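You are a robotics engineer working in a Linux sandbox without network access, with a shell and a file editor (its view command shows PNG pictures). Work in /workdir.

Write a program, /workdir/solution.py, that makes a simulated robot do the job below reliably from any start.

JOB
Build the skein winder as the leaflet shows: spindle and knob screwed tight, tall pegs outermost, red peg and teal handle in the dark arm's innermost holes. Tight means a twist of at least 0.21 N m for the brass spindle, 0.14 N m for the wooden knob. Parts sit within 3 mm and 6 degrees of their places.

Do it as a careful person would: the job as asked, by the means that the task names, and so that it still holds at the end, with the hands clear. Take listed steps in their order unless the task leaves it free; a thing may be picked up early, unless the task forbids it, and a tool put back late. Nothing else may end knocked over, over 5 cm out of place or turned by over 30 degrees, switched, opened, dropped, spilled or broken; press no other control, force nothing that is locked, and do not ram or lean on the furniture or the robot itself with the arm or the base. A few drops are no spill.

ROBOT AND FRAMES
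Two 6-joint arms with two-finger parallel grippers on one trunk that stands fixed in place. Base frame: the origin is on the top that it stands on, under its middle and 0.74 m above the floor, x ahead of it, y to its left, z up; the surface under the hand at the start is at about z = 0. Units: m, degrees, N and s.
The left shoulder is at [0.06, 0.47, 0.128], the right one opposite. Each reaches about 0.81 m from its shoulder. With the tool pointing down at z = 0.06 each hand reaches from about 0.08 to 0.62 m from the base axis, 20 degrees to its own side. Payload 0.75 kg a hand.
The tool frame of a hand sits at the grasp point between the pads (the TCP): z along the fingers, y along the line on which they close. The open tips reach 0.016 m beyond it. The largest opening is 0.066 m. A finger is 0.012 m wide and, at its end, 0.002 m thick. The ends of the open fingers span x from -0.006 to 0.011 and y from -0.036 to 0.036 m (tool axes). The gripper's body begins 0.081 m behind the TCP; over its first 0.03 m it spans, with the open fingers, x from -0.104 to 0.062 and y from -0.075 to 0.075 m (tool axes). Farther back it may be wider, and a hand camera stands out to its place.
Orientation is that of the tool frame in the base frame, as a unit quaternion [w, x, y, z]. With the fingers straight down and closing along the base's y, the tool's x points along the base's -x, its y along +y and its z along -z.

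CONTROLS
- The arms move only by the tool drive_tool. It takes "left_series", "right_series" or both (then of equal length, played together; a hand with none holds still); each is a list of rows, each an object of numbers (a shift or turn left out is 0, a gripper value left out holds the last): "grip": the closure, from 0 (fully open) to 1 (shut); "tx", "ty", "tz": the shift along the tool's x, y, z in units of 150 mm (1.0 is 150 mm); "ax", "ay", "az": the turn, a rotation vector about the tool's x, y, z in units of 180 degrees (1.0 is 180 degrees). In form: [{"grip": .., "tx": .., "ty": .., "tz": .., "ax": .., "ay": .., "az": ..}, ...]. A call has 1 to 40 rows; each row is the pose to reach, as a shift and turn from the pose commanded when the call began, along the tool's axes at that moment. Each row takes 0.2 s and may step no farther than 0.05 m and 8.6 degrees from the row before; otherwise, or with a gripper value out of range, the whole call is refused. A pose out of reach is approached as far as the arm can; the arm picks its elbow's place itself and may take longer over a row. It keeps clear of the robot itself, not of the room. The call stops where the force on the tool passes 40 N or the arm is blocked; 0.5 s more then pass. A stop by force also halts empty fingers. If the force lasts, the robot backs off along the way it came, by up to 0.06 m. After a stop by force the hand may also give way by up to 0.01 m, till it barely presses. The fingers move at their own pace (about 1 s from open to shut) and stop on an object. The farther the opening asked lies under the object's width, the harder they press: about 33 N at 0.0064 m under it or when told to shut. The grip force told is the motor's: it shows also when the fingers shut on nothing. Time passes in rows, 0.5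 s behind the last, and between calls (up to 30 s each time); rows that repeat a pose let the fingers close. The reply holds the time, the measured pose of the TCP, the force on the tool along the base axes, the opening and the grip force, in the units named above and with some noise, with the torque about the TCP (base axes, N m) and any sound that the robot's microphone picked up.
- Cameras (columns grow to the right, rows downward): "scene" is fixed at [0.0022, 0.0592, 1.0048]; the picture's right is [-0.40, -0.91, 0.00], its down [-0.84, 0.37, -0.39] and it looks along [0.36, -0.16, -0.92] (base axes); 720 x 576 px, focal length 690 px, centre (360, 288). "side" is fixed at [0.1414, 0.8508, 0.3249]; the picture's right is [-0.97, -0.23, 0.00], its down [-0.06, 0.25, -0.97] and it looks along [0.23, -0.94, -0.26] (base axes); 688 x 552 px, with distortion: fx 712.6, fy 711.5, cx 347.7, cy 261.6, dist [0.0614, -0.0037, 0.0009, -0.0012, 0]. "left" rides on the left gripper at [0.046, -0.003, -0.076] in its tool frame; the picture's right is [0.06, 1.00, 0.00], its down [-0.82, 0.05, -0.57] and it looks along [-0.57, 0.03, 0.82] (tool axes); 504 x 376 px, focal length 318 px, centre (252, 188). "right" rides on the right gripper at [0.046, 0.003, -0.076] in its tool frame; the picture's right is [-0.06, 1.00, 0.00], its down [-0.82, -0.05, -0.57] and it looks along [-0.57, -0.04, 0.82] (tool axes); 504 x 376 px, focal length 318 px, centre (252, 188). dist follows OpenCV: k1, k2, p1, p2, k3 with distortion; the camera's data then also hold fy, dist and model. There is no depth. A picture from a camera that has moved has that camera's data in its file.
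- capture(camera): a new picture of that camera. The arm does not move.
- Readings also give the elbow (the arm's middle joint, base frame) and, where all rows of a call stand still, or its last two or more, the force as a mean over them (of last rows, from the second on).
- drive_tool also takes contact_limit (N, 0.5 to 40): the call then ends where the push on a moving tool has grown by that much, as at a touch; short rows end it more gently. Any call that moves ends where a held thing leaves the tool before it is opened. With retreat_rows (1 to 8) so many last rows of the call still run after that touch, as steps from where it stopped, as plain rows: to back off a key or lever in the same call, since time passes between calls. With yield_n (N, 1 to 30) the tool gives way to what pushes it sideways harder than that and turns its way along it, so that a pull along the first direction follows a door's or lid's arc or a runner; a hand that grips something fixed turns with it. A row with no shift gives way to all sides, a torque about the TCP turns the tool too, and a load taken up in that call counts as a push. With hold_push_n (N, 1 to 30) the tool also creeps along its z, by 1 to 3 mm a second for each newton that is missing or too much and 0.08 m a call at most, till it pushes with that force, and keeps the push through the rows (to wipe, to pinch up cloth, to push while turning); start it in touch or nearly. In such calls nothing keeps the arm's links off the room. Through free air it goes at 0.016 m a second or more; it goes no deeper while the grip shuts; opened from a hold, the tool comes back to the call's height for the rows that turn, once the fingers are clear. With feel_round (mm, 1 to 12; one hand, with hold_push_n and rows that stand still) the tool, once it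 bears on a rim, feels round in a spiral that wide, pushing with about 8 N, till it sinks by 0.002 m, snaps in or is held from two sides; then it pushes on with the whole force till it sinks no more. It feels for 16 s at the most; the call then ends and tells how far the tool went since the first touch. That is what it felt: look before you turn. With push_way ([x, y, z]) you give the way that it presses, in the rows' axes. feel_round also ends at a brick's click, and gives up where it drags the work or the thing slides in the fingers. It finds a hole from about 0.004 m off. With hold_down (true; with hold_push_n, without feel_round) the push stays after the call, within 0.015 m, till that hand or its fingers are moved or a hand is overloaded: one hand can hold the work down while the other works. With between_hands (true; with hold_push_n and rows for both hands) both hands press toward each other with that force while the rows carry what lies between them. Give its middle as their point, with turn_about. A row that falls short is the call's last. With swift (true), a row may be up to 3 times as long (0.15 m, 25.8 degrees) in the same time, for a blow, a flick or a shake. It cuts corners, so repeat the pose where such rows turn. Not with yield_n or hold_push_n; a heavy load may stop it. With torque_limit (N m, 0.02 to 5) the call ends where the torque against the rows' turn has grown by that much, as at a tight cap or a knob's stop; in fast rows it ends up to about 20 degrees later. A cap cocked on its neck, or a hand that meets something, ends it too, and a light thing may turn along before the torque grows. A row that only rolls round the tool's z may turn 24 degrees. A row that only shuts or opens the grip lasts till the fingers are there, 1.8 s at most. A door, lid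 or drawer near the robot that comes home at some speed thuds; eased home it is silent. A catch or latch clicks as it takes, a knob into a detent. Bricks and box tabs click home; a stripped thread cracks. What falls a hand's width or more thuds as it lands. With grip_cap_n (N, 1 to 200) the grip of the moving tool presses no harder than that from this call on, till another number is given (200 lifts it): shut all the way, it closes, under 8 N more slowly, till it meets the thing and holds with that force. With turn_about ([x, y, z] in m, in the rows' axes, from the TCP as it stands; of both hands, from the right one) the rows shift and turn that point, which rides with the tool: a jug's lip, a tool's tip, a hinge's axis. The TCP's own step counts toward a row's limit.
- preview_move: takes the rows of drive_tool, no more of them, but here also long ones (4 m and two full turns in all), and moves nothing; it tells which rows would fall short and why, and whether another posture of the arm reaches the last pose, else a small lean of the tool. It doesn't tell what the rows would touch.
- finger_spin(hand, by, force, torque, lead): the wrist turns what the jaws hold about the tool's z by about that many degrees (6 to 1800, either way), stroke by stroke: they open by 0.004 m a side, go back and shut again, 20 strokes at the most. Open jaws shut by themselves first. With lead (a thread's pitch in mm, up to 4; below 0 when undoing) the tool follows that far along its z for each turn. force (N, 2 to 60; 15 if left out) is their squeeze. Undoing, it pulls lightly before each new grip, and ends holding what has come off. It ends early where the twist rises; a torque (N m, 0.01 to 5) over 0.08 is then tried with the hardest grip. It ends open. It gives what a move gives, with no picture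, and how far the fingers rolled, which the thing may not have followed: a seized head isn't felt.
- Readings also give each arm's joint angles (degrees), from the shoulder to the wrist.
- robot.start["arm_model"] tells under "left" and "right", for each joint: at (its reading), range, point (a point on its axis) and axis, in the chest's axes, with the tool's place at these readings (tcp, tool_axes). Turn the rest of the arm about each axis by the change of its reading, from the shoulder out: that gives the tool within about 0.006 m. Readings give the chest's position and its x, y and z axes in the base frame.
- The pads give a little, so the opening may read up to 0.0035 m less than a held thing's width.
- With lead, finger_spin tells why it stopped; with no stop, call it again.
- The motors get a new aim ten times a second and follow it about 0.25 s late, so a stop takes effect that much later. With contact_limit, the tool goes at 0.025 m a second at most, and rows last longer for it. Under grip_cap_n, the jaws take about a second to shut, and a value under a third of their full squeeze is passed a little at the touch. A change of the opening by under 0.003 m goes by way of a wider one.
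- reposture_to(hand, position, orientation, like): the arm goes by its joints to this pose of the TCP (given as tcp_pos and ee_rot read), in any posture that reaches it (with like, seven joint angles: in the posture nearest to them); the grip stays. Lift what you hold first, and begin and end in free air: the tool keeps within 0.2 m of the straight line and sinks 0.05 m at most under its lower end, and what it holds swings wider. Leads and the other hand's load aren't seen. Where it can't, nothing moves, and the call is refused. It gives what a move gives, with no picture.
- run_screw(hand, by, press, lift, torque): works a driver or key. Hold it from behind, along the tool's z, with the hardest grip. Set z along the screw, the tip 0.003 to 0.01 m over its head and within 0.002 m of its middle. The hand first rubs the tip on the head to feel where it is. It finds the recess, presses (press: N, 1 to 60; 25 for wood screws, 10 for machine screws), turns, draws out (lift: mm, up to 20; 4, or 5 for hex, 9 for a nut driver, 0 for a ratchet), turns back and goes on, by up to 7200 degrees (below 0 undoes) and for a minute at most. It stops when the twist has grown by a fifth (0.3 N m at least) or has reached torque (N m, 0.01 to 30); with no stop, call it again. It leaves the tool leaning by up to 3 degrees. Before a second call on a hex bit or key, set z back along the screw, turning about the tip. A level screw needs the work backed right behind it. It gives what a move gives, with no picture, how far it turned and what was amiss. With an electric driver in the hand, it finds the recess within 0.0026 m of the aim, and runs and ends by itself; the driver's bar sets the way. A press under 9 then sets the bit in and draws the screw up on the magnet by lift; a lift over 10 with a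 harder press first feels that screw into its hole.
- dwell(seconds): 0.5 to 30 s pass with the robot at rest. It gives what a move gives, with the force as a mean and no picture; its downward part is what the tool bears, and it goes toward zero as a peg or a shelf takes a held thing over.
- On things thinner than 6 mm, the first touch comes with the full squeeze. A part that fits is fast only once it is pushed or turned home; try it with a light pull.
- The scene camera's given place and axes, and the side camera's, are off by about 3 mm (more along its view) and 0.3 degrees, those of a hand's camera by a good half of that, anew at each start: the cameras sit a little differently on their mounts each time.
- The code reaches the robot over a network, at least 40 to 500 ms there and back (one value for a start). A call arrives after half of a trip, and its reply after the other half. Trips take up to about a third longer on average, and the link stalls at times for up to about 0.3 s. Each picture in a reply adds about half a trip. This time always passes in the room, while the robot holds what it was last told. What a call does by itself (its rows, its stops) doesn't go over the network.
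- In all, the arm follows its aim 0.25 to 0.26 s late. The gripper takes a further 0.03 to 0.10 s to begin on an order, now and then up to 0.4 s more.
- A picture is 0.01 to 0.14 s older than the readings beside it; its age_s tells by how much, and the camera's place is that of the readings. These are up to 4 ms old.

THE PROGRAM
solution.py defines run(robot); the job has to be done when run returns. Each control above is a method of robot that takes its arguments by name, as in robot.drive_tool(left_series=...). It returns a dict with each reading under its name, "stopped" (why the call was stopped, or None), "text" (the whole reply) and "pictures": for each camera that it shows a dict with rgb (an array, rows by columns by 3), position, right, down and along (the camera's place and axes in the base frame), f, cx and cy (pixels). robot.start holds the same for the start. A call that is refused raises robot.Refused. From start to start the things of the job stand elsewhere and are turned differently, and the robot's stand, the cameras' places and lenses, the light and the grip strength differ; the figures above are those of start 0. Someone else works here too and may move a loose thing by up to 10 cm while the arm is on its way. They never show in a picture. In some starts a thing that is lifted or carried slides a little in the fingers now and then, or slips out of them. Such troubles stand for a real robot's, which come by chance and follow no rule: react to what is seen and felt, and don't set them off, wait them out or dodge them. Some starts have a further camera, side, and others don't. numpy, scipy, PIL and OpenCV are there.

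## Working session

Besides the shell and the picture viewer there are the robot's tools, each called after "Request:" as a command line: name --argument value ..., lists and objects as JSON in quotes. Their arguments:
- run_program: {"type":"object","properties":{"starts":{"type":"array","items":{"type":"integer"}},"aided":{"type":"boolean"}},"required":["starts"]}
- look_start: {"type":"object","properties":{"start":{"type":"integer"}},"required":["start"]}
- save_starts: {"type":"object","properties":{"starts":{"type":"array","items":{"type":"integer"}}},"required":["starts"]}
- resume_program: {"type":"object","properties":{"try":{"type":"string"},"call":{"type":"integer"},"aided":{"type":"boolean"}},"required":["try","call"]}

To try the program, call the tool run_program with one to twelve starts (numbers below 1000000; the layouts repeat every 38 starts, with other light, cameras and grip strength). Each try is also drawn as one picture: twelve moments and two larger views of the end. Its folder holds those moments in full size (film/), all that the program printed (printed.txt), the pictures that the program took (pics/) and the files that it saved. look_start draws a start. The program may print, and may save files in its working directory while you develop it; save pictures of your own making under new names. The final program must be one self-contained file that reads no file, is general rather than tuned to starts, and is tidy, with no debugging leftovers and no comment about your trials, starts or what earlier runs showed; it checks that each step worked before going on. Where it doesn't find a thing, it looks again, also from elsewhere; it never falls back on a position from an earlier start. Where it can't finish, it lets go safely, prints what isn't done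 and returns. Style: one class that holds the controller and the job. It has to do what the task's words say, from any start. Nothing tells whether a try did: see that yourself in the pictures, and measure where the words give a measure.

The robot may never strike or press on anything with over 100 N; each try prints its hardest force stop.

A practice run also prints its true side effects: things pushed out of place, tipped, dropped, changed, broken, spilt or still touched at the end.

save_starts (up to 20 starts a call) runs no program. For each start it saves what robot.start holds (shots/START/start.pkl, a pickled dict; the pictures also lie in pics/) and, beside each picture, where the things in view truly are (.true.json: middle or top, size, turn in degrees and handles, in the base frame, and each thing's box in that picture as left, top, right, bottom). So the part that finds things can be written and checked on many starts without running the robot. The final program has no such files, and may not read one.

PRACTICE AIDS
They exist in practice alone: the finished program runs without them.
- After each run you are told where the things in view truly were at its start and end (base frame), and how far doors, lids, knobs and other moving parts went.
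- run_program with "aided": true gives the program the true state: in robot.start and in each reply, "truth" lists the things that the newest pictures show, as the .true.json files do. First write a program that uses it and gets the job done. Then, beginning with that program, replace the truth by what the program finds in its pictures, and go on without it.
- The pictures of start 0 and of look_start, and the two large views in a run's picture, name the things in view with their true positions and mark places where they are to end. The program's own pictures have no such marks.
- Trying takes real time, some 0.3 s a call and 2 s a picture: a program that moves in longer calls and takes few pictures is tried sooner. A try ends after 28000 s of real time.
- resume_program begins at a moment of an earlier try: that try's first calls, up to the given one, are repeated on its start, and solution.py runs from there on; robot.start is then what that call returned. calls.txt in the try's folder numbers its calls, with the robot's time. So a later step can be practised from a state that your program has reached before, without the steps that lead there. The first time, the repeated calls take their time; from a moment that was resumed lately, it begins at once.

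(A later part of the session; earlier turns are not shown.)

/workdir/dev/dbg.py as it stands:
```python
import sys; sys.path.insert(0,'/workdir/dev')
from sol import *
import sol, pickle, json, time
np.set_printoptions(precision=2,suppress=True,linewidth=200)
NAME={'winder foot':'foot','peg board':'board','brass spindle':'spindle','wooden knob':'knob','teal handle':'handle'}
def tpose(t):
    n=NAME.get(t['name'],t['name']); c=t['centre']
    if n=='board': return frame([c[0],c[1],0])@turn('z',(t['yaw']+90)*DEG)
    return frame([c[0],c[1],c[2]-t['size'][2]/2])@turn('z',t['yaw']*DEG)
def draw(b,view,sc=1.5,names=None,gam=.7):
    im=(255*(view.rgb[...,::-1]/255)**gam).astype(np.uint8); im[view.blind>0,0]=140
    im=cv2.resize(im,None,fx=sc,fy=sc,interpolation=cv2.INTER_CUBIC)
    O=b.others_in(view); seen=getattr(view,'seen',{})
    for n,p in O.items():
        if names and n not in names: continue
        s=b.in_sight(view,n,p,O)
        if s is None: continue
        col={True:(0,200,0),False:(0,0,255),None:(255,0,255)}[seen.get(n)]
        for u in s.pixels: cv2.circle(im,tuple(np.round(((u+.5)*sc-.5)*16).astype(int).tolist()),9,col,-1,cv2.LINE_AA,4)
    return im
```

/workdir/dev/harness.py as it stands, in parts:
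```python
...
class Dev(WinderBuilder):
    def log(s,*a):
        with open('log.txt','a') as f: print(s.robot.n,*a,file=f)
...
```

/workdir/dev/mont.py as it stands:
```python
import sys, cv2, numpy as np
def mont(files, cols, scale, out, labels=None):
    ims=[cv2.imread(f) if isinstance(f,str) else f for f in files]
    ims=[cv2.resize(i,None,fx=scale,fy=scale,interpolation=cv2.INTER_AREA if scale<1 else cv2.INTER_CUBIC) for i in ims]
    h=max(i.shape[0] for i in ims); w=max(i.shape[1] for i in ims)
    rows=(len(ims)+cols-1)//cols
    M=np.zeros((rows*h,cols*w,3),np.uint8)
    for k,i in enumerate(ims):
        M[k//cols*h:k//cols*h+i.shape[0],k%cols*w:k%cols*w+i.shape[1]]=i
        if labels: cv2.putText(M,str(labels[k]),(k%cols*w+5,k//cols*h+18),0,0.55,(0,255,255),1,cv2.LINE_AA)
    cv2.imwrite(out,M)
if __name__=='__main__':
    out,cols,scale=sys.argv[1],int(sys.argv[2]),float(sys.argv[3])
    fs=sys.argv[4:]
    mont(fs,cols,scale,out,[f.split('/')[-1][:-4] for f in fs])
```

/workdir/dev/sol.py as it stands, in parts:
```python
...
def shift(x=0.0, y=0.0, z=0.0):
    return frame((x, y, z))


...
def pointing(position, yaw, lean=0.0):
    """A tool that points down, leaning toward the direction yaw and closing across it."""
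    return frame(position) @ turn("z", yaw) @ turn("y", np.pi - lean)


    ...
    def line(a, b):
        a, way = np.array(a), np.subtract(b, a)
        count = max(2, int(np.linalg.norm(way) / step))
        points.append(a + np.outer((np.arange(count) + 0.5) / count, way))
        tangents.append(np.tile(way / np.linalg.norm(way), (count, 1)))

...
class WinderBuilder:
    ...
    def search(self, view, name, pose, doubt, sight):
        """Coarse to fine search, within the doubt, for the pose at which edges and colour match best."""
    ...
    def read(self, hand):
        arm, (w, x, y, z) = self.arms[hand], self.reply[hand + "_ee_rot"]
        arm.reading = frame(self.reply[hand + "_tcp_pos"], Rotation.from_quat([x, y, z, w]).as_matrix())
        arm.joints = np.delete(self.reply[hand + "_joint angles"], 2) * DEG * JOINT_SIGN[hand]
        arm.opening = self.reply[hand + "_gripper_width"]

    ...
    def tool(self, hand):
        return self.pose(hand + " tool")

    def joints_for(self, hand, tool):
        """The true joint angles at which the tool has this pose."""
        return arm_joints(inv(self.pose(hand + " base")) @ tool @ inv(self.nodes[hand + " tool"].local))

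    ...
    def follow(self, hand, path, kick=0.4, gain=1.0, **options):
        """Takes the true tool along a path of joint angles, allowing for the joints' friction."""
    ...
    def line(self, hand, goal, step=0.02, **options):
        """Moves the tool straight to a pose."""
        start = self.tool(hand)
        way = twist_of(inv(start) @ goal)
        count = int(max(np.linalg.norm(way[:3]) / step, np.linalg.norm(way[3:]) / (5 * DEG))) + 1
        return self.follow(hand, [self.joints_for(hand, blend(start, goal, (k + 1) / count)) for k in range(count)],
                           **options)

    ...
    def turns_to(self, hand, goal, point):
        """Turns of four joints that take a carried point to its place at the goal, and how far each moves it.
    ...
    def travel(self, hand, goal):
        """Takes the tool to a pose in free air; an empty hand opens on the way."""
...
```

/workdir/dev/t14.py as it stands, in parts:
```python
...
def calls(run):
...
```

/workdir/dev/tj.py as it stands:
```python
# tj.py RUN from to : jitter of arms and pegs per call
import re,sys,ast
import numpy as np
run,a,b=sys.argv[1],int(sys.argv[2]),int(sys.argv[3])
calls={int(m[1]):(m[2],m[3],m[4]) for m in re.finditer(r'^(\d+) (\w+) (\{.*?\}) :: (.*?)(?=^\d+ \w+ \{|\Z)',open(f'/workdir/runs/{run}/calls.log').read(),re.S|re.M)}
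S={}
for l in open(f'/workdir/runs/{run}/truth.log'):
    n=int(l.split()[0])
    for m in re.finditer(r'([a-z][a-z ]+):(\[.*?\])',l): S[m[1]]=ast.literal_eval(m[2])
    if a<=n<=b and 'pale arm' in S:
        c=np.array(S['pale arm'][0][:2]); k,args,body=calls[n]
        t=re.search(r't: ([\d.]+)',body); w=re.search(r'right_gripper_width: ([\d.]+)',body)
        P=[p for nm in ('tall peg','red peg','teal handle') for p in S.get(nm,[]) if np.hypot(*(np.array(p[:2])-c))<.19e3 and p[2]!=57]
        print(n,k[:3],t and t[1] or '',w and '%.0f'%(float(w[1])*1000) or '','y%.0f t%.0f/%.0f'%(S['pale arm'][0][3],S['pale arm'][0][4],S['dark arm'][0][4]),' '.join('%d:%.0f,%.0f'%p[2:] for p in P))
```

```bash
cd /workdir; cat > dev/pg <<'E'
#!/bin/bash
# pg RUN...: peg phase, compact
for r in "$@"; do d=/workdir/runs/$r; echo "== $r"; awk '/PART tall peg 1/{p=1} p' $d/log.txt | grep -v -E ' settle|LOOK|DONE' | sed -E 's/ +/ /g; s/ \. / /; s/^[0-9]+ (hover|seen|released|stir|CALM)/\1/; s/hover/H/; s/sunk/S/; s/seen/L/; s/released/R/; s/tall peg /T/; s/ r-?[0-9]+ -?[0-9]+ -?[0-9]+//; s/ g16//; s/ P-?[0-3]( |$)//; s/SETBACK/SB/; s/(stir [0-9.]+ [0-9.]+) [0-9]+/\1/; s/^(R.*) P.*/\1/' | cut -c1-${W:-60} | awk '/PART|EXC/{printf "\n"} {printf "%s|", $0} END{print ""}' | cut -c1-${C:-260}; done
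E
chmod +x dev/pg; dev/pg 036_start5 036_start7 036_start10 036_start13
```

```text
== 036_start5

917 PART T1 r 0 z100 c-0.1 |H 0.7 1.0 z21.1|949 S 0.4 -0.6 z5.5|L -0.0 -0.3 z4.7|R 0.8 0.2 z2.0|stir 0.025 0.007 |CALM 1 0|
958 PART T2 r 24 z36 c2.8 |H 0.9 -0.1 z21.9 P-5|1012 S -1.7 1.1 z2.3|L -2.6 2.9 z9.3|H -0.8 -0.8 z17.4 P-5|1066 S 0.5 0.5 z5.2|L 0.4 -0.3 z6.9|R -0.1 -0.0 z-0.4|stir 0.017 0.008 |CALM 1 0|
1075 PART T3 r 24 z36 c2.3 |H 1.8 0.5 z19.9|1112 S -0.5 -1.7 z5.1|L -0.3 0.2 z5.6|R 0.2 0.0 z0.3|stir 0.012 0.008 |CALM 1 0|
1121 PART T4 r 0 z100 c0.1 |H -1.5 0.3 z21.1|1166 S -0.2 0.6 z5.0|L -0.0 -0.3 z4.8|R -0.1 0.1 z3.4|1170 SB the T4 does not sit as it should |
1173 PART T4 r 0 z100 c0.1 |H -1.1 0.6 z20.0|1200 S 0.3 -1.6 z5.6|L -0.2 -0.7 z9.6|H 0.6 1.3 z21.7 P-6|1257 S 0.7 -1.9 z3.6|L 0.4 -1.1 z3.0|R 0.2 0.2 z2.6|stir 0.013 0.008 |CALM 1 0|
1268 PART red peg r 36 z48 c5.0 |H -5.5 -4.7 z21.3|1316 S -1.1 1.0 z5.2|L -0.4 0.6 z5.4|R 0.5 -0.5 z-0.1|stir 0.021 0.008 |CALM 1 0|
1329 PART handle r 0 z57 c0.2 |H -0.8 -0.5 z21.0|1369 S 0.0 0.3 z4.5|L -0.8 -0.0 z2.6|R -0.8 -0.1 z2.1|stir 0.269 0.009 |CALM 99 89|1386 steadied |stir 0.022 0.008 |CALM 1 89|
1401 PART T1 r 0 z100 c0.0 |1405 SB the T1 is not where it was |
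1411 PART T1 r 60 z34 g9 c8.6 |1412 STOP it is out of reach|1413 STOP it is out of reach|1414 STOP it is out of reach|1414 SB the right arm was stopped on its way: it is out of r|
1419 PART T1 r 60 z34 c7.1 |1420 STOP it is out of reach|1421 STOP it is out of reach|1422 STOP it is out of reach|1422 SB the right arm was stopped on its way: it is out of r|
1429 PART T1 r 60 z34 c7.2 |1430 STOP it is out of reach|1431 STOP it is out of reach|1432 STOP it is out of reach|1432 SB the right arm was stopped on its way: it is out of r|
1437 PART T1 r 60 z34 c7.4 |1438 STOP it is out of reach|1439 STOP it is out of reach|1440 STOP it is out of reach|1440 SB the right arm was stopped on its way: it is out of r|
1445 PART T1 r 60 z34 c7.1 |1446 STOP it is out of reach|1447 STOP it is out of reach|1448 STOP it is out of reach|1448 SB the right arm was stopped on its way: it is out of r|
1448 EXC Setback('the right arm was stopped on its way: it i|
== 036_start7

782 PART T1 r 0 z100 c-0.0 |H 1.8 1.4 z21.2 P-8|828 S -0.4 -0.3 z5.7|L -0.4 -0.5 z5.6|R 0.5 0.1 z2.6|stir 0.009 0.008 |CALM 1 0|
837 PART T2 r 12 z61 c1.7 |H 0.2 -0.2 z19.0|883 S 0.6 -0.3 z3.3|L -0.5 0.7 z3.4|R 0.1 -1.0 z2.2|stir 0.014 0.008 |CALM 1 0|
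892 PART T3 r 12 z61 c1.4 |H -1.0 0.4 z16.4 P-6|944 S -0.4 0.9 z5.5|L -0.5 0.6 z5.7|R 0.0 -0.1 z1.0|stir 0.010 0.008 |CALM 1 0|
953 PART T4 r 0 z100 c0.0 |H 1.9 0.2 z19.8|994 S -1.9 1.0 z4.5|L -1.5 -0.0 z9.8|H 0.7 -1.8 z21.6 P-6|1012 S -0.7 0.8 z4.4|L 0.2 0.6 z0.6|R -0.3 -0.0 z1.6|stir 0.151 0.009 |CALM 99 8|1029 MSG heard: thud|1030 steadied |stir 0.019 0.007 |CALM 1 89|
1041 PART red peg r 24 z48 c2.3 |H 0.6 -1.2 z21.7|1084 S -0.9 -0.5 z5.3|L -0.5 -0.7 z5.0|R 0.1 0.1 z-0.5|stir 0.017 0.008 |CALM 1 89|
1096 PART handle r -24 z56 c2.5 |H 0.0 0.2 z22.9|1140 S -0.6 -2.1 z3.6|L 1.3 -2.3 z6.7|1144 SB the handle is not where it was |1155 SB the handle cannot be picked up |1162 SB the handle cannot be picked up |1170 SB the handle cannot be picked up |1177 SB the h
1184 EXC Setback('the handle cannot be picked up') take:1671|
== 036_start10

754 PART T1 r 0 z100 c-0.1 |H 0.3 -1.5 z18.6|782 S -1.1 0.3 z3.7|L -0.6 -0.2 z3.1|R 0.5 0.3 z2.1|stir 0.008 0.007 |CALM 1 0|
791 PART T2 r 24 z36 c2.2 |H -0.8 -1.7 z20.4|828 S 1.3 -0.0 z5.3|L 1.3 -0.7 z5.4|R 0.2 -0.2 z0.3|stir 0.009 0.007 |CALM 1 0|
837 PART T3 r 0 z61 c0.6 |H -1.4 1.1 z20.1|874 S 0.4 -2.5 z5.6|L 1.3 -0.5 z9.7|H -0.8 0.8 z18.1 P-7|912 S 0.1 -1.2 z3.1|L 0.5 -0.6 z4.5|R -0.2 0.1 z2.0|stir 0.009 0.008 |CALM 1 0|
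921 PART T4 r 0 z100 c0.1 |H 0.2 -0.1 z20.0 P-5|972 S -1.2 -3.7 z5.1|L -0.9 -2.7 z11.0|H 1.5 1.6 z19.9 P-7|1018 S -0.3 0.6 z5.5|L -0.9 0.2 z9.3|H 1.2 1.3 z20.9 P-5|1061 S -0.3 -1.6 z2.0|L 0.2 -0.3 z3.3|R 0.2 -0.1 z1.8|stir 0.009 0.007 |CALM 1 0|
1074 PART red peg l 0 z49 c0.2 |H 1.0 -1.5 z18.5 P-7|1127 S -1.8 0.2 z4.5|L 0.3 -0.4 z5.1|R -0.3 -0.0 z0.8|stir 0.302 0.009 |CALM 99 8|1144 steadied |1145 MSG heard: thud, thud|stir 0.098 0.008 |CALM 99 89|
1159 PART handle r 0 z57 c1.1 |H -1.2 -1.2 z19.7|1198 S 0.7 -1.8 z3.9|L -0.6 -0.9 z5.3|R -0.4 -0.5 z1.6|stir 0.021 0.007 |CALM 1 89|
1219 PART T1 r 0 z100 c-0.2 |1222 SB the T1 is not where it was |
1227 PART T1 l -48 z101 c5.2 |H -0.6 -0.4 z21.0 P-7|1307 S -1.4 -0.4 z5.2|L -0.8 -0.1 z5.4|R -0.0 -0.0 z1.3|stir 0.011 0.008 |CALM 1 89|
1322 PART T2 r -60 z33 c6.2 |1325 SB the T2 is not where it was |
1336 PART T2 r -60 z33 c6.1 |1338 SB the T2 is not where it was |
1350 PART T2 r -60 z33 c6.1 |1352 SB the T2 is not where it was |
1360 PART T2 r -60 z33 c6.3 |1363 SB the T2 is not where it was |1370 SB the T2 cannot be picked up |1377 SB the T2 cannot be picked up |
1377 EXC Setback('the T2 cannot be picked up') take:1671 < s|
== 036_start13

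778 PART T1 r 0 z100 c-0.2 |H 0.6 0.8 z21.4|814 S -1.2 0.5 z3.8|L -0.2 0.1 z4.7|R 0.6 0.6 z1.6|stir 0.017 0.007 |CALM 1 0|
823 PART T2 r 24 z36 c2.1 |H -1.1 1.0 z17.0|861 S -0.5 0.4 z0.6|L 0.2 0.1 z0.5|R 0.1 -0.1 z-0.1|stir 0.011 0.007 |CALM 1 0|
870 PART T3 r 12 z61 c1.2 |H 0.2 -1.0 z19.6|894 S -0.7 1.3 z4.3|L -0.5 0.9 z6.0|R 0.2 0.1 z1.4|stir 0.010 0.007 |CALM 1 0|
903 PART T4 r 0 z100 c0.1 |H -0.9 -0.5 z21.5|935 S -0.5 -0.3 z4.2|L -0.3 -0.3 z4.1|R 0.1 -0.0 z2.9|stir 0.010 0.007 |CALM 1 0|
948 PART red peg r 0 z49 c0.5 |H -0.1 -0.6 z20.1|983 S -1.4 2.4 z0.2|L 0.0 0.9 z0.6|R -0.1 0.2 z0.5|stir 0.015 0.007 |CALM 1 0|
995 PART handle r 12 z57 c2.6 |H -0.2 -0.3 z15.9 P-7|1046 S 1.0 -0.2 z5.3|L 1.8 2.0 z11.8|H -0.5 -4.4 z23.6|1083 S -1.2 1.9 z6.0|L 0.3 -0.5 z6.4|R 0.3 -0.2 z1.3|stir 0.010 0.007 |CALM 1 0|1095 BUILT|
1095 PART handle r 0 z57 c0.4 |H -0.2 2.3 z21.6|1137 S -1.3 0.8 z3.9|L 0.7 -3.8 z8.4|H -0.2 -3.6 z22.2|1166 S 0.5 1.2 z5.7|L -0.5 0.4 z7.1|H 0.3 -1.4 z21.5 P-6|1201 S -1.8 1.3 z4.4|L -1.0 0.6 z5.5|R 0.1 0.7 z1.5|stir 0.014 0.007 |CALM 1 0|
1210 PART red peg l 0 z49 c0.2 |H -0.0 1.1 z19.4|1250 S 0.9 0.4 z2.7|L 0.6 0.2 z2.2|R -0.0 0.2 z0.0|stir 0.012 0.008 |CALM 1 0|
1259 PART handle r 0 z57 c0.4 |H 0.3 -0.4 z23.0|1302 S -0.4 3.8 z2.6|L -0.3 1.1 z2.5|R 0.3 -1.0 z1.3|stir 0.424 0.008 |CALM 99 7|1318 MSG heard: thud|1318 steadied |stir 0.021 0.007 |CALM 1 89|1333 FLICK P5|stir 0.021 0.007 |CALM 1 89|
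```

```bash
cd /workdir/dev; python3 tj.py 036_start5 1364 1380 | cut -c1-110; echo; python3 tj.py 036_start7 1007 1021| cut -c1-110; echo; python3 tj.py 036_start10 1123 1135| cut -c1-110; echo; python3 tj.py 036_start13 1297 1310| cut -c1-110
```

```text
1364 dri 2092.2 23 y-149 t0/0 100:-104,0 99:133,0 99:-149,0 99:-14,0 74:32,0 94:-167,0
1365 dri 2093.2 23 y-149 t0/0 100:-104,0 99:133,0 99:-149,0 99:-14,0 74:32,0 94:-167,0
1366 dri 2094.2 23 y-149 t0/0 99:-104,0 99:133,0 99:-149,0 99:-14,0 74:32,0 94:-167,0
1367 dri 2095.1 24 y-149 t1/3 99:-104,1 107:133,3 93:-149,3 100:-14,1 77:32,3 91:-167,1
1368 dri 2096.1 23 y-149 t1/3 99:-104,1 107:133,3 93:-149,3 100:-14,1 77:32,3 91:-167,1
1369 dri 2097.2 24 y-148 t0/1 100:-103,0 98:136,5 102:-154,6 99:-13,0 73:33,3 87:-167,2
1370 cap   y-150 t1/1 102:-121,2 100:146,4 100:-174,2 98:-25,3 75:28,2 85:-167,2
1371 dri 2100.2 54 y-143 t2/1 99:-97,1 100:-139,2 100:-125,1 100:53,1 74:-43,2 84:-161,2
1372 dri 2102.6 54 y-142 t0/0 100:162,9 101:-141,7 99:-42,7 100:-14,5 75:40,4 83:-155,2
1373 cap   y-143 t0/1 100:126,7 101:-163,6 99:-34,3 99:-26,3 75:38,6 83:-155,1
1374 cap   y-144 t1/1 101:140,3 100:-160,3 101:-34,5 99:46,6 75:48,3 84:-144,2
1375 dwe 2105.8 54 y-143 t1/0 101:142,5 100:113,6 100:7,1 98:34,2 74:30,3 84:-152,2
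1376 cap   y-142 t0/0 100:169,1 99:99,1 101:20,5 100:51,0 74:19,3 84:-150,3
1377 dwe 2107.5 54 y-145 t0/1 100:169,1 100:64,5 101:16,2 100:71,4 76:46,7 84:-153,1
1378 dwe 2108.8 54 y-156 t1/1 100:99,1 102:20,1 99:0,4 100:68,6 76:20,6 84:-163,1
1379 dwe 2110.0 54 y-154 t1/2 102:108,4 101:89,2 99:73,1 98:90,2 75:28,1 83:-153,3
1380 dwe 2111.4 54 y-153 t0/0 99:86,1 100:31,2 99:89,4 75:32,5 83:-149,0

1007 dri 1522.0 17 y-155 t0/0 100:40,0 99:28,0 115:25,1 99:-63,0 24:159,0
1008 dri 1523.0 17 y-155 t0/0 100:40,0 99:28,0 110:25,1 99:-63,0 24:159,0
1009 dri 1524.0 17 y-155 t0/0 100:40,0 99:28,0 110:25,1 99:-63,0 24:159,0
1010 dri 1524.9 17 y-155 t0/1 99:40,0 102:28,1 107:25,2 100:-64,0 24:159,0
1011 dri 1525.8 17 y-155 t0/1 99:40,0 102:28,1 107:25,2 100:-64,0 24:159,0
1012 dri 1526.9 17 y-155 t0/2 100:40,0 96:22,2 105:25,1 99:-64,0 24:159,0
1013 cap   y-155 t0/1 100:40,0 97:21,1 104:25,2 99:-64,0 24:159,0
1014 dri 1529.7 48 y-155 t1/1 100:63,1 99:28,2 100:23,3 100:-39,9 24:159,0
1015 dri 1531.8 48 y-162 t0/1 100:57,3 98:11,5 103:-28,7 100:-77,1 24:159,0
1016 cap   y-163 t0/0 99:59,1 100:-14,6 100:-24,6 101:-89,4 24:159,0
1017 cap   y-174 t0/2 101:38,5 96:-70,9 105:-25,5 100:-37,5 24:159,0
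1018 dwe 1534.8 48 y-174 t1/1 100:76,3 99:-161,7 102:-58,1 99:-21,1 24:159,0
1019 cap   y-173 t0/1 99:74,1 98:169,2 102:-28,5 100:-9,4 24:159,0
1020 dwe 1536.5 48 y-174 t1/1 100:97,3 100:168,5 101:-43,3 100:-10,6 24:159,0
1021 dwe 1537.7 48 y-177 t0/1 99:80,3 100:-150,3 100:-45,2 100:-62,1 24:159,0

1123 dri 1523.8 66 y-131 t0/0 99:-60,0 99:-134,0 99:-106,0 99:18,0 84:-130,1 34:-124,0
1124 dri 1524.6 66 y-131 t0/0 99:-60,0 99:-134,0 99:-106,0 99:18,0 84:-130,1 34:-124,0
1125 dri 1525.5 66 y-131 t1/2 100:-60,1 95:-134,2 104:-106,2 99:18,1 82:-130,1 34:-124,0
1126 dri 1526.3 66 y-131 t0/2 100:-60,0 94:-134,2 105:-106,2 99:18,0 82:-130,1 34:-124,0
1127 dri 1527.1 66 y-131 t0/0 99:-58,1 99:-134,5 100:-108,2 101:28,1 79:-130,3 34:-124,0
1128 cap   y-130 t0/2 99:-57,1 98:-129,1 102:-112,2 100:11,4 79:-130,4 34:-124,0
1129 dri 1529.5 66 y-133 t1/0 100:-88,3 100:-149,7 100:-142,5 100:-5,8 74:-133,1 34:-124,0
1130 dri 1531.7 66 y-128 t0/1 101:-142,1 98:172,2 101:89,1 99:-43,6 74:-172,5 34:-124,0
1131 cap   y-128 t0/0 101:-141,7 100:168,4 100:121,6 99:-50,2 75:-160,6 34:-124,0
1132 cap   y-129 t0/0 100:-152,3 99:173,3 101:64,2 100:-52,4 74:-149,5 34:-124,0
1133 dwe 1534.3 66 y-131 t0/1 100:-128,1 100:-172,5 100:43,3 101:-70,9 74:-165,1 34:-124,0
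1134 cap   y-130 t0/0 100:-119,1 100:-168,2 100:10,3 100:-72,5 75:-159,6 34:-124,0
1135 dwe 1535.8 66 y-133 t0/0 101:-89,3 101:156,7 99:46,8 99:-74,2 76:-107,7 34:-124,0

1298 dri 1731.6 23 y-141 t0/0 100:-6,0 99:37,0 99:-141,0 99:-53,0 74:-52,0 95:143,1
1299 dri 1732.4 23 y-141 t0/0 100:-6,0 99:37,0 99:-141,0 99:-53,0 74:-52,0 94:143,1
1300 dri 1733.2 23 y-142 t1/2 101:-7,1 104:37,2 95:-141,2 98:-53,1 76:-52,2 92:143,0
1301 dri 1734.0 23 y-142 t1/2 100:-7,1 104:36,2 95:-142,2 99:-54,1 76:-53,2 91:142,0
1302 dri 1734.9 23 y-145 t0/0 100:-31,6 100:32,5 100:-100,6 99:-69,6 74:-57,2 86:143,0
1303 cap   y-145 t0/1 100:-30,6 99:33,3 102:-85,6 100:-68,7 75:-55,5 86:143,0
1304 dri 1737.5 54 y-141 t1/2 100:61,9 101:55,2 99:-171,2 101:-40,5 76:-50,2 84:139,2
1305 dri 1739.7 54 y-141 t0/1 101:167,8 100:144,3 99:-154,2 100:-30,5 75:-50,7 83:136,1
1306 cap   y-141 t0/0 100:160,7 101:122,7 100:-124,8 101:-31,4 75:-53,2 83:136,2
1307 cap   y-142 t0/1 100:120,3 102:80,2 99:-141,2 100:-87,4 75:-50,3 83:139,2
1308 dwe 1742.1 54 y-146 t0/2 100:111,1 105:93,3 95:-161,4 99:-48,1 77:-15,6 82:133,4
1309 cap   y-146 t1/1 100:113,1 98:98,5 102:-153,3 99:-49,2 74:-18,5 85:133,2
1310 dwe 1743.4 54 y-147 t0/1 101:-178,5 100:60,4 100:-168,1 99:-5,2 74:-20,6 84:139,1
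```

```bash
cd /workdir; C=200 dev/pg 036_start1 036_start19 036_start22 036_start24
```

```text
== 036_start1

887 PART T1 r 0 z100 c-0.1 |H 0.5 0.8 z20.1|921 S -1.4 -1.5 z3.2|L 0.0 0.3 z2.8|925 SB the T1 is not where it was |931 SB the T1 cannot be picked up |938 SB the T1 cannot be picked up |944 SB the T1 c
958 EXC Setback('the T1 cannot be picked up') take:1671 < se|
== 036_start19

752 PART T1 r 0 z100 c0.1 |H -1.6 0.6 z22.8|797 S 1.9 -3.6 z2.0|L 1.1 -3.9 z10.6|H -0.4 -0.3 z21.0 P-6|827 S 2.0 -1.6 z5.1|L 1.8 -0.4 z8.7|H -0.1 -0.5 z21.2 P-6|880 S -0.5 -2.4 z4.0|L -0.4 -0.4 z3.7|R
889 PART T2 r 12 z61 c1.6 |H 2.3 1.0 z14.9 P-6|948 S 0.1 1.9 z3.5|L -0.4 1.8 z2.8|R -0.2 0.1 z0.7|stir 0.009 0.009 |CALM 1 86|
957 PART T3 r 0 z100 c-0.0 |H -0.4 -1.8 z16.7|994 S -1.4 -1.7 z4.5|L -0.5 -0.4 z4.4|R 0.1 0.0 z1.2|stir 0.010 0.008 |CALM 1 86|
1003 PART T4 r -48 z98 c2.9 |H -1.7 -2.0 z20.5|1040 S 1.5 -1.8 z3.3|L -0.2 0.2 z4.3|R 0.1 -0.2 z1.6|stir 0.016 0.009 |CALM 1 86|
1054 PART red peg r -72 z46 c5.8 REST|H -7.5 -0.2 z2.2|1081 S 0.2 -0.3 z-1.6 P7|R -0.1 -0.2 z-1.5|
1092 PART red peg r -36 z52 c6.0 |H -4.6 -10.2 z18.4|1129 S 1.8 1.8 z4.1|L 2.1 3.2 z2.4|H -2.9 -0.5 z22.4 P-7|1165 S 0.5 -0.5 z7.4|L -28.7 23.3 z4.9|H -0.9 2.4 z21.4 P-7|1220 S 1.1 -0.1 z4.6|L -12.1 9
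1263 PART handle r 24 z56 c3.9 |1265 SB the handle is not where it was |
1278 PART handle r -84 z51 c4.1 REST|H -17.0 0.9 z3.0|1308 S -1.8 1.3 z-1.2 P6|R -0.3 1.7 z-2.1|
1316 PART handle r -48 z55 c4.5 |H -3.3 -2.1 z16.4|1362 S 0.9 -1.0 z5.2|L 4.1 -0.4 z4.2|H -0.3 -0.1 z24.1|1388 S -0.9 -0.7 z1.9|L 2.4 0.6 z4.9|1393 SB the handle is not where it was |1400 SB the handl
1422 EXC Setback('the handle cannot be picked up') take:1671|
== 036_start22

== 036_start24

799 PART T1 r 0 z100 c-0.0 |H -0.8 -2.3 z20.8|835 S -0.7 0.8 z6.4|L -0.7 0.3 z5.5|R 0.6 0.1 z3.4|839 SB the T1 does not sit as it should |
842 PART T1 r 0 z100 c-0.0 |848 SB the T1 is not where it was |855 SB the T1 cannot be picked up |861 SB the T1 cannot be picked up |868 SB the T1 cannot be picked up |
875 PART T1 r -48 z101 c6.6 |882 SB the T1 is not where it was |
882 EXC Setback('the T1 is not where it was') confirm:1265 <|
```

```bash
cd /workdir/dev; cat > jt.py <<'E'
import re,sys,ast
run,hand,a,b=sys.argv[1],sys.argv[2],int(sys.argv[3]),int(sys.argv[4])
last=None
for m in re.finditer(r'^(\d+) (\w+) (\{.*?\}) :: (.*?)(?=^\d+ \w+ \{|\Z)',open(f'/workdir/runs/{run}/calls.log').read(),re.S|re.M):
    n=int(m[1])
    if a<=n<=b and m[2]!='capture':
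        g=lambda k: ast.literal_eval(re.search(hand+'_'+k+r': (\[.*?\])',m[4])[1])
        p=g('tcp_pos'); j=g('joint angles'); del j[2]
        if last: print(n,' '.join('%.1f'%(1000*(x-y)) for x,y in zip(p,p0)),'/',' '.join('%.1f'%(x-y) if abs(x-y)>.05 else '.' for x,y in zip(j,last)))
        else: p0=p
        last=j
E
python3 jt.py 036_start10 right 938 972; grep -E "^9[3-7][0-9] " ../runs/036_start10/log.txt | cut -c1-120; tail -8 ../runs/036_start22/log.txt | cut -c1-220
```

```text
940 0.7 0.1 -0.7 / . . 0.1 . -0.4 -0.1
941 0.7 0.1 -0.6 / -0.1 -0.1 0.1 . . .
942 0.7 0.0 -0.5 / . . . . . .
943 1.4 0.9 -0.4 / . . . . -0.4 .
944 0.8 0.9 -1.2 / . . 0.1 0.1 . .
945 1.5 -0.1 -1.0 / -0.1 . 0.1 0.1 . -0.1
946 0.6 -1.2 -1.1 / . -0.1 . . 0.5 .
947 0.6 -1.2 -1.1 / . . . . . .
948 1.0 0.6 -0.9 / 0.1 . . -0.1 -0.5 0.1
949 1.0 0.7 -0.9 / . . . . . .
950 0.4 0.3 -2.0 / . . 0.2 . . .
951 0.3 0.2 -2.0 / . . . . . .
952 1.1 -0.4 -2.1 / -0.1 . . . . .
953 0.7 -1.4 -2.1 / . . . . 0.2 .
954 1.1 -0.2 -2.1 / . . . 0.1 -0.3 .
955 1.7 0.9 -2.3 / . 0.1 . . -0.3 0.1
956 -0.8 -0.6 -3.3 / 0.2 0.1 . -0.1 0.7 0.1
957 0.9 1.3 -3.6 / . 0.1 . . -0.6 .
958 2.0 0.3 -3.5 / -0.2 . -0.1 -0.1 . -0.1
959 1.1 0.0 -3.7 / . . . 0.2 0.3 .
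960 1.1 0.0 -3.8 / . . 0.1 . -0.1 .
961 0.0 -1.1 -7.0 / . 0.4 . . 0.5 .
962 1.7 0.5 -7.0 / . . . -0.1 -0.6 .
963 2.1 0.9 -7.0 / . . -0.1 . -0.2 .
964 1.7 1.2 -7.1 / 0.1 . 0.1 -0.1 . 0.1
965 0.9 0.8 -7.3 / . . . 0.2 0.3 .
966 1.8 -0.4 -7.3 / -0.2 . . . . -0.2
967 0.7 0.0 -7.8 / 0.1 . . . 0.1 .
968 -0.2 0.2 -7.6 / 0.2 . . -0.2 0.1 .
969 -1.0 0.1 -10.1 / . 0.4 . 0.1 0.3 .
970 -0.6 0.2 -11.2 / . 0.1 . . . .
971 -0.7 0.6 -14.0 / . 0.4 . 0.1 . .
972 -0.5 0.3 -15.4 / . 0.1 . -0.1 . .
932 LOOK right [ 0.3 -0.1 -0.1] ta4:0.87/4/c10 bod:0.79/0/c3
933 LOOK scene [-0.2 -0.2 -0. ] dam:0.85/8/c7 bod:0.82/2/c10 pam:0.87/5/c9 fot?:0.43/41/c4 crt:0.91/4/c6 ta1:0.84/0/c10 
937 LOOK right [ 0.6 -0.2 -0.2] ta4:0.76/19/c10 bod:0.71/3/c10 hae:0.80/3/c8 dam:0.94/0/c9
939 LOOK right [ 0.4 -0.3 -0.4] ta4:0.80/0/c10 bod:0.67/2/c10 hae:0.82/4/c8 dam:0.90/0/c8
939 . hover 0.2 -0.1 z20.0 r-1 -1 0 P-5
972 . sunk -1.2 -3.7 z5.1 r-3 -0 0 P-0
973 LOOK right [ 0.4 -0.  -0.1] ta4:0.78/1/c10 bod:0.67/2/c10 hae:0.86/1/c9 dam:0.95/3/c7
973 . seen -0.9 -2.7 z11.0 r-2 -3 1 P-0
978 LOOK right [ 0.6 -0.1 -0.2] ta4:0.80/1/c10 bod:0.70/1/c10 hae:0.81/3/c8 dam:0.94/3/c7
784 LOOK right [-0.5  0.7  0.1] bod:0.76/0/c10 knb!:0.21/8/c9 ta1:0.49/0/c10 ta3:0.73/1/c10 reg:0.61/5/c9 ta4:0.83/1/c10 ta2:0.82/3/c8
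784 . SETBACK the knob cannot be picked up 
787 LOOK scene [-0.  -0.  -0.1] bod:0.75/2/c10 pam:0.88/1/c10 dam:0.84/0/c8 fot:0.75/1/c6 ta2:0.74/1/c10 knb!:0.20/9/c3 ta4:0.82/0/c10 ser!:0.40/23/c0 ta3:0.82/1/c10 hae:0.93/1/c10 ta1:0.63/1/c10 crt:0.94/1/c5 reg:0.87/1
790 LOOK right [0.2 0.3 0.1] bod:0.73/1/c10 knb!:0.22/4/c9 ta2:0.84/2/c9
790 PART knob r 48 z17 g16 c5.5 REST
793 LOOK right [0.  0.4 0.1] bod:0.80/0/c8 knb!:0.22/15/c9
793 . SETBACK the knob is not where it was 
793 EXC Setback('the knob is not where it was') confirm:1265 < grip:1285 < take:1674 < set_aside:1685
```

```bash
cd /workdir; cat > solution.py <<'E'
import sys; sys.path.insert(0,'/workdir/dev')
from harness import *
def trim(b,hand,goal,within,kick,gain,tries=8):
    for k in range(tries):
        turns,ways=b.turns_to(hand,goal,np.zeros(3)); wanted=(ways>within)&(np.arange(6)!=1)
        if not wanted.any(): return k
        b.follow(hand,[b.joints_for(hand,b.tool(hand))+turns*wanted],kick=kick,gain=gain)
    return tries
@guarded
def run(b):
    rng=np.random.default_rng(1); R={}
    hand='right'
    for rep,(p,yaw,lean) in enumerate([((.25,-.17,.2),60,0),((.38,-.04,.18),50,12),((.25,.08,.15),70,24),((.13,-.04,.2),150,0),((.3,-.1,.15),-30,0),((.33,-.02,.15),60,0)]*2):
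        goal=pointing(p,yaw*DEG,lean*DEG); b.travel(hand,shift(z=.03)@goal)
        for kick,gain in ((.4,1),(.2,1),(.2,.7),(0,1),(.1,.8)):
            b.line(hand,shift(*rng.normal(size=2)*.002,.025)@goal); b.line(hand,goal,step=.004)
            n=trim(b,hand,goal,.45*MM,kick,gain); e=[]
            f=lambda: np.hypot(*(b.tool(hand)-goal)[:2,3])/MM
            e.append(f())
            for k in range(4): b.dip(hand,.002)
            e.append(f()); n2=trim(b,hand,shift(z=-.008)@goal,.45*MM,kick,gain); e.append(f())
            for k in range(2): b.dip(hand,.002)
            e.append(f())
            R.setdefault((kick,gain),[]).append((n,n2,*e))
    for k,v in R.items(): b.log(k,np.mean(v,0),np.max(v,0))
E
```

```text
(no output)
```

Request:
run_program --starts '[3]' --aided true

```text
start 3: the program ran to its end; ended at 1091 s after 935 calls; force stops 0; side effects: none; picture: runs/037_start3/film.png
truly, at the start (base frame, m): winder foot middle [0.368, -0.023, 0.01], turned -90.0 degrees; cross foot middle [0.466, 0.08, 0.01], turned 106.0 degrees; nylon washer middle [0.28, -0.223, 0.028], turned -90.0 degrees; nylon washer middle [0.28, -0.293, 0.028], turned -90.0 degrees; pale arm middle [0.216, 0.075, 0.008], turned -96.0 degrees; dark arm middle [0.279, 0.329, 0.008], turned -14.0 degrees; tall peg middle [0.493, -0.203, 0.057], turned -90.0 degrees; tall peg middle [0.493, -0.258, 0.057], turned -90.0 degrees; tall peg middle [0.493, -0.313, 0.057], turned -90.0 degrees; tall peg middle [0.433, -0.258, 0.057], turned -90.0 degrees; red peg middle [0.091, -0.211, 0.024], turned 106.0 degrees; teal handle middle [0.289, -0.021, 0.011], turned -4.0 degrees; brass spindle middle [0.537, -0.375, 0.034], turned 143.0 degrees; wooden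 knob middle [0.26, -0.122, 0.01], turned 154.0 degrees; yellow bird middle [0.388, 0.503, 0.04], turned -90.0 degrees; slotted arch middle [0.443, 0.477, 0.035], turned -90.0 degrees
truly, at the end (base frame, m): winder foot middle [0.368, -0.023, 0.01], turned -90.0 degrees; cross foot middle [0.466, 0.08, 0.01], turned 106.0 degrees; nylon washer middle [0.28, -0.223, 0.028], turned -90.0 degrees; nylon washer middle [0.28, -0.293, 0.028], turned -90.0 degrees; pale arm middle [0.216, 0.075, 0.008], turned -96.0 degrees; dark arm middle [0.279, 0.329, 0.008], turned -14.0 degrees; tall peg middle [0.493, -0.203, 0.057], turned -90.0 degrees; tall peg middle [0.493, -0.258, 0.057], turned -90.0 degrees; tall peg middle [0.493, -0.313, 0.057], turned -90.0 degrees; tall peg middle [0.433, -0.258, 0.057], turned -90.0 degrees; red peg middle [0.091, -0.211, 0.024], turned 106.0 degrees; teal handle middle [0.289, -0.021, 0.011], turned -4.0 degrees; brass spindle middle [0.537, -0.375, 0.034], turned 143.0 degrees; wooden knob middle [0.26, -0.122, 0.01], turned 154.0 degrees; yellow bird middle [0.388, 0.503, 0.04], turned -90.0 degrees; slotted arch middle [0.443, 0.477, 0.035], turned -90.0 degrees
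```

```bash
cd /workdir; cat runs/037_start3/log.txt | tail -6; cd dev; python3 mont.py v.png 3 0.6 ../runs/036_start22/o_0790_*.jpg ../runs/036_start1/o_0925_*.jpg ../runs/036_start24/o_0839_*.jpg ../runs/036_start24/o_0848_*.jpg ../runs/036_start7/o_1144_*.jpg ../runs/036_start5/o_1405_*.jpg; grep -v -E "settle|LOOK" ../runs/036_start22/log.txt | grep -E "PART|SETB" | tail -12 | cut -c1-80 | tr '\n' '|'; for x in "1 925" "24 839" "24 848" "7 1144"; do set -- $x; grep -E "^$2 LOOK" ../runs/036_start$1/log.txt | cut -c1-200; done
```

```text
935 (0.4, 1) [2.92 5.   0.3  1.35 0.55 1.02] [8.   8.   0.73 2.12 1.17 2.02]
935 (0.2, 1) [5.17 3.17 0.57 1.29 0.69 1.2 ] [8.   8.   1.36 2.34 1.61 2.39]
935 (0.2, 0.7) [5.08 3.67 0.46 1.04 0.95 0.89] [8.   8.   0.63 2.28 2.56 2.01]
935 (0, 1) [2.83 3.17 0.4  0.92 0.72 0.9 ] [8.   8.   0.98 2.01 1.36 1.82]
935 (0.1, 0.8) [2.83 2.83 0.4  0.92 0.73 0.78] [8.   8.   0.92 2.55 1.53 1.56]
446 PART second washer r 0 z15 g16 c1.0 |503 PART knob r 0 z18 g16 c1.7 |747 . SETBACK the knob is not in the hand |755 PART knob l -36 z18 g9 c7.7 REST|759 . SETBACK the knob is not where it was |766 PART knob r 48 z17 g16 c5.6 REST|768 . SETBACK the knob is not where it was |775 PART knob r 48 z17 g16 c5.6 REST|777 . SETBACK the knob is not where it was |784 . SETBACK the knob cannot be picked up |790 PART knob r 48 z17 g16 c5.5 REST|793 . SETBACK the knob is not where it was |925 LOOK right [ 0.2  0.2 -0.1] dam:0.70/1/c10 pam:0.77/3/c9 ta1!:0.27/265/c10 bod:0.69/22/c10 crt:0.84/1/c9 fot:0.67/4/c10 knb:0.88/11/c10 ser?:0.98/5/c4
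839 LOOK right [0.3 0.2 0. ] dam:0.85/0/c10 pam:0.72/3/c9 ta1:0.39/10/c10 bod:0.94/0/c10 crt:0.69/1/c7 knb:0.90/7/c10 fot:0.95/1/c7 reg:0.77/6/c8 ser?:1.00/9/c4
848 LOOK right [ 0.4 -0.2 -0.6] pam:0.72/6/c10 dam:0.87/118/c10 ta1!:0.43/198/c10 bod:0.87/1/c10 fot:0.58/15/c2 crt:0.83/6/c8 ta3:0.75/3/c10 ta2:0.75/0/c9 knb:0.98/0/c4
1144 LOOK right [-0.1 -0.   0.5] pam:0.86/7/c10 dam:0.90/4/c9 fot:0.78/3/c7 reg:0.80/4/c7 bod:0.98/2/c4 knb:0.75/1/c10 hae!:0.15/172/c0 crt:0.80/3/c8 ser!:0.29/143/c0
```

View /workdir/dev/v.png

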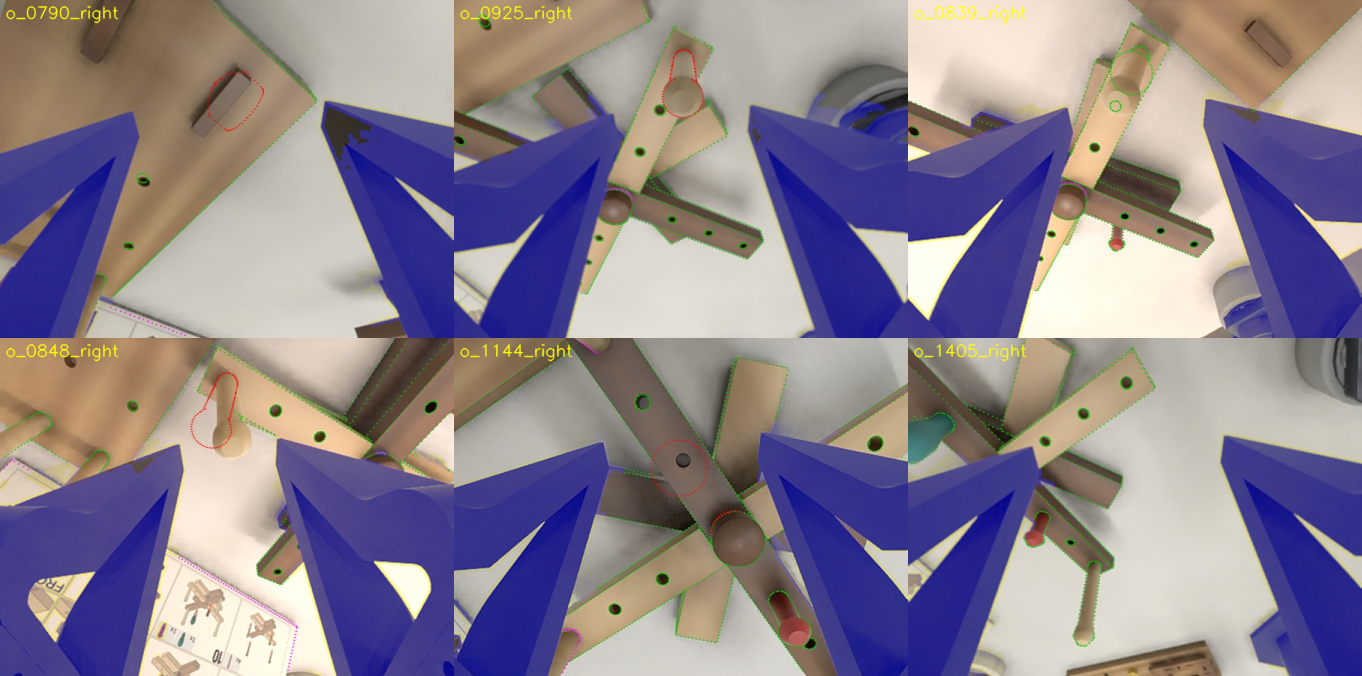

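```bash
cd /workdir/runs; grep -v -E "settle|LOOK" 036_start22/log.txt | awk '$1>=503 && $1<=750' | cut -c1-130 | tr '\n' '|'; echo; grep -E "^7[2-4][0-9] " 036_start22/truth.log | grep -o -E "^[0-9]+|wooden knob:[^]]*" | tr '\n' ' ' | cut -c1-700; echo; python3 - <<'E'
import re
for m in re.finditer(r'^(\d+) (\w+) (\{.*?\}) :: (.*?)(?=^\d+ \w+ \{|\Z)',open('036_start22/calls.log').read(),re.S|re.M):
    if 736<=int(m[1])<=748 and m[2]!='capture':
        g=lambda k: re.search('right_'+k+r': (.*)',m[4])[1]
        print(m[1],m[3][17:],g('tcp_pos'),g('gripper_width'),g('finger_force'),g('ft_force'),re.findall('stopped.{40}',m[4]))
E
```

```text
503 PART knob r 0 z18 g16 c1.7 |520 . hover 1.1 -0.8 z18.4 r0 -0 -0 P0|535 . sunk 1.9 0.0 z9.1 r0 0 -0 P6|538 . seen 2.0 0.2 z8.9 r0 0 -0 P2|545 . hover 0.9 -1.3 z20.5 r0 -1 -0 P-1|576 . sunk 0.3 0.0 z7.5 r-0 0 -0 P7|578 . seen -0.5 -0.1 z7.4 r-0 -1 -1 P1|595 . regripped z7.1 P-4|616 . regripped z6.3 P-2|641 . regripped z5.4 P1|657 . regripped z4.6 P-4|681 . regripped z3.8 P2|698 . regripped z2.9 P-3|719 . regripped z2.0 P-0|736 . regripped z1.5 P-4|747 . SETBACK the knob is not in the hand |
720 722 wooden knob:[(225, 23, 75, 114.0, 0) 723 wooden knob:[(226, 23, 75, 57.0, 0) 724 wooden knob:[(226, 22, 75, 57.0, 0) 736 wooden knob:[(226, 22, 75, 59.0, 0) 737 wooden knob:[(226, 21, 75, 59.0, 0) 738 741 742 wooden knob:[(226, 22, 75, 59.0, 0) 743 744 745 wooden knob:[(227, 22, 75, 59.0, 0) 746 747 wooden knob:[(233, 26, 75, 59.0, 0) 748 749 

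736 2} [0.221, 0.01, 0.0838] 0.0263 33.1 [2.3, 8.0, 0.2] []
737 2} [0.2207, 0.0093, 0.084] 0.0261 33.4 [-0.7, 0.9, 0.4] []
738 2} [0.2207, 0.0092, 0.084] 0.0261 32.8 [-2.2, -3.6, -0.8] []
739 2} [0.2207, 0.0092, 0.084] 0.0261 33.2 [-1.2, -0.7, 2.6] []
740 2} [0.2207, 0.0092, 0.084] 0.0261 32.6 [0.0, -0.9, 6.2] []
741 2} [0.2207, 0.0093, 0.084] 0.0261 32.2 [-3.6, -8.4, 8.8] []
742 2} [0.2208, 0.0095, 0.0841] 0.0261 33.2 [-4.5, -11.9, 14.2] []
743 1} [0.2208, 0.0095, 0.0841] 0.0261 33.2 [-2.1, -3.8, 16.8] []
744 7} [0.2203, 0.0101, 0.0832] 0.0257 32.8 [-4.6, -10.4, 13.3] []
745 7} [0.2192, 0.0105, 0.0827] 0.0254 32.4 [-1.9, -3.6, 16.5] []
746 7} [0.2171, 0.0109, 0.082] 0.0239 32.9 [-4.8, -9.8, 11.4] []
747 7} [0.2148, 0.0109, 0.0749] 0.0 26.3 [1.0, 3.5, 2.3] ['stopped in row 5 (right hand): the held thing l']
748 2} [0.2156, 0.0109, 0.0751] 0.02 0.0 [2.3, 2.6, 2.6] []
```

```bash
cd /workdir/dev; ls ../runs/036_start1/pics | tail -4; cat ../runs/036_start1/pics/$(ls ../runs/036_start1/pics | grep json | tail -1) | head -c 600; ls ../runs/036_start1/pics | grep -c png; grep -c capture ../runs/036_start1/calls.log; ls ../runs/036_start1/*.pkl | xargs -n1 basename | tr '\n' ' '; head -c 300 ../runs/036_start1/calls.txt
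```

```text
993_scene.json
993_scene.png
996_right.json
996_right.png
{"position": [0.1395, -0.1356, 0.1738], "right": [-0.956, 0.2928, -0.0194], "down": [0.1734, 0.6166, 0.768], "along": [0.2368, 0.7308, -0.6402], "f": 317.7, "cx": 252.0, "cy": 188.0, "age_s": 0.042}137
133
state_cross_foot.pkl state_dark_arm.pkl state_exc.pkl state_first_washer.pkl state_foot.pkl state_knob.pkl state_pale_arm.pkl state_second_washer.pkl state_spindle.pkl 1 7.0 s drive_tool
2 10.0 s drive_tool
3 10.2 s capture
4 38.8 s drive_tool
5 39.1 s capture
6 46.7 s drive_tool
7 47.0 s capture
8 54.2 s drive_tool
9 55.1 s drive_tool
10 55.4 s capture
11 63.1 s drive_tool
12 63.4 s capture
13 70.2 s drive_tool
14 70.5 s capture
15 77.7 s drive_tool
16 82.1 s dri
```

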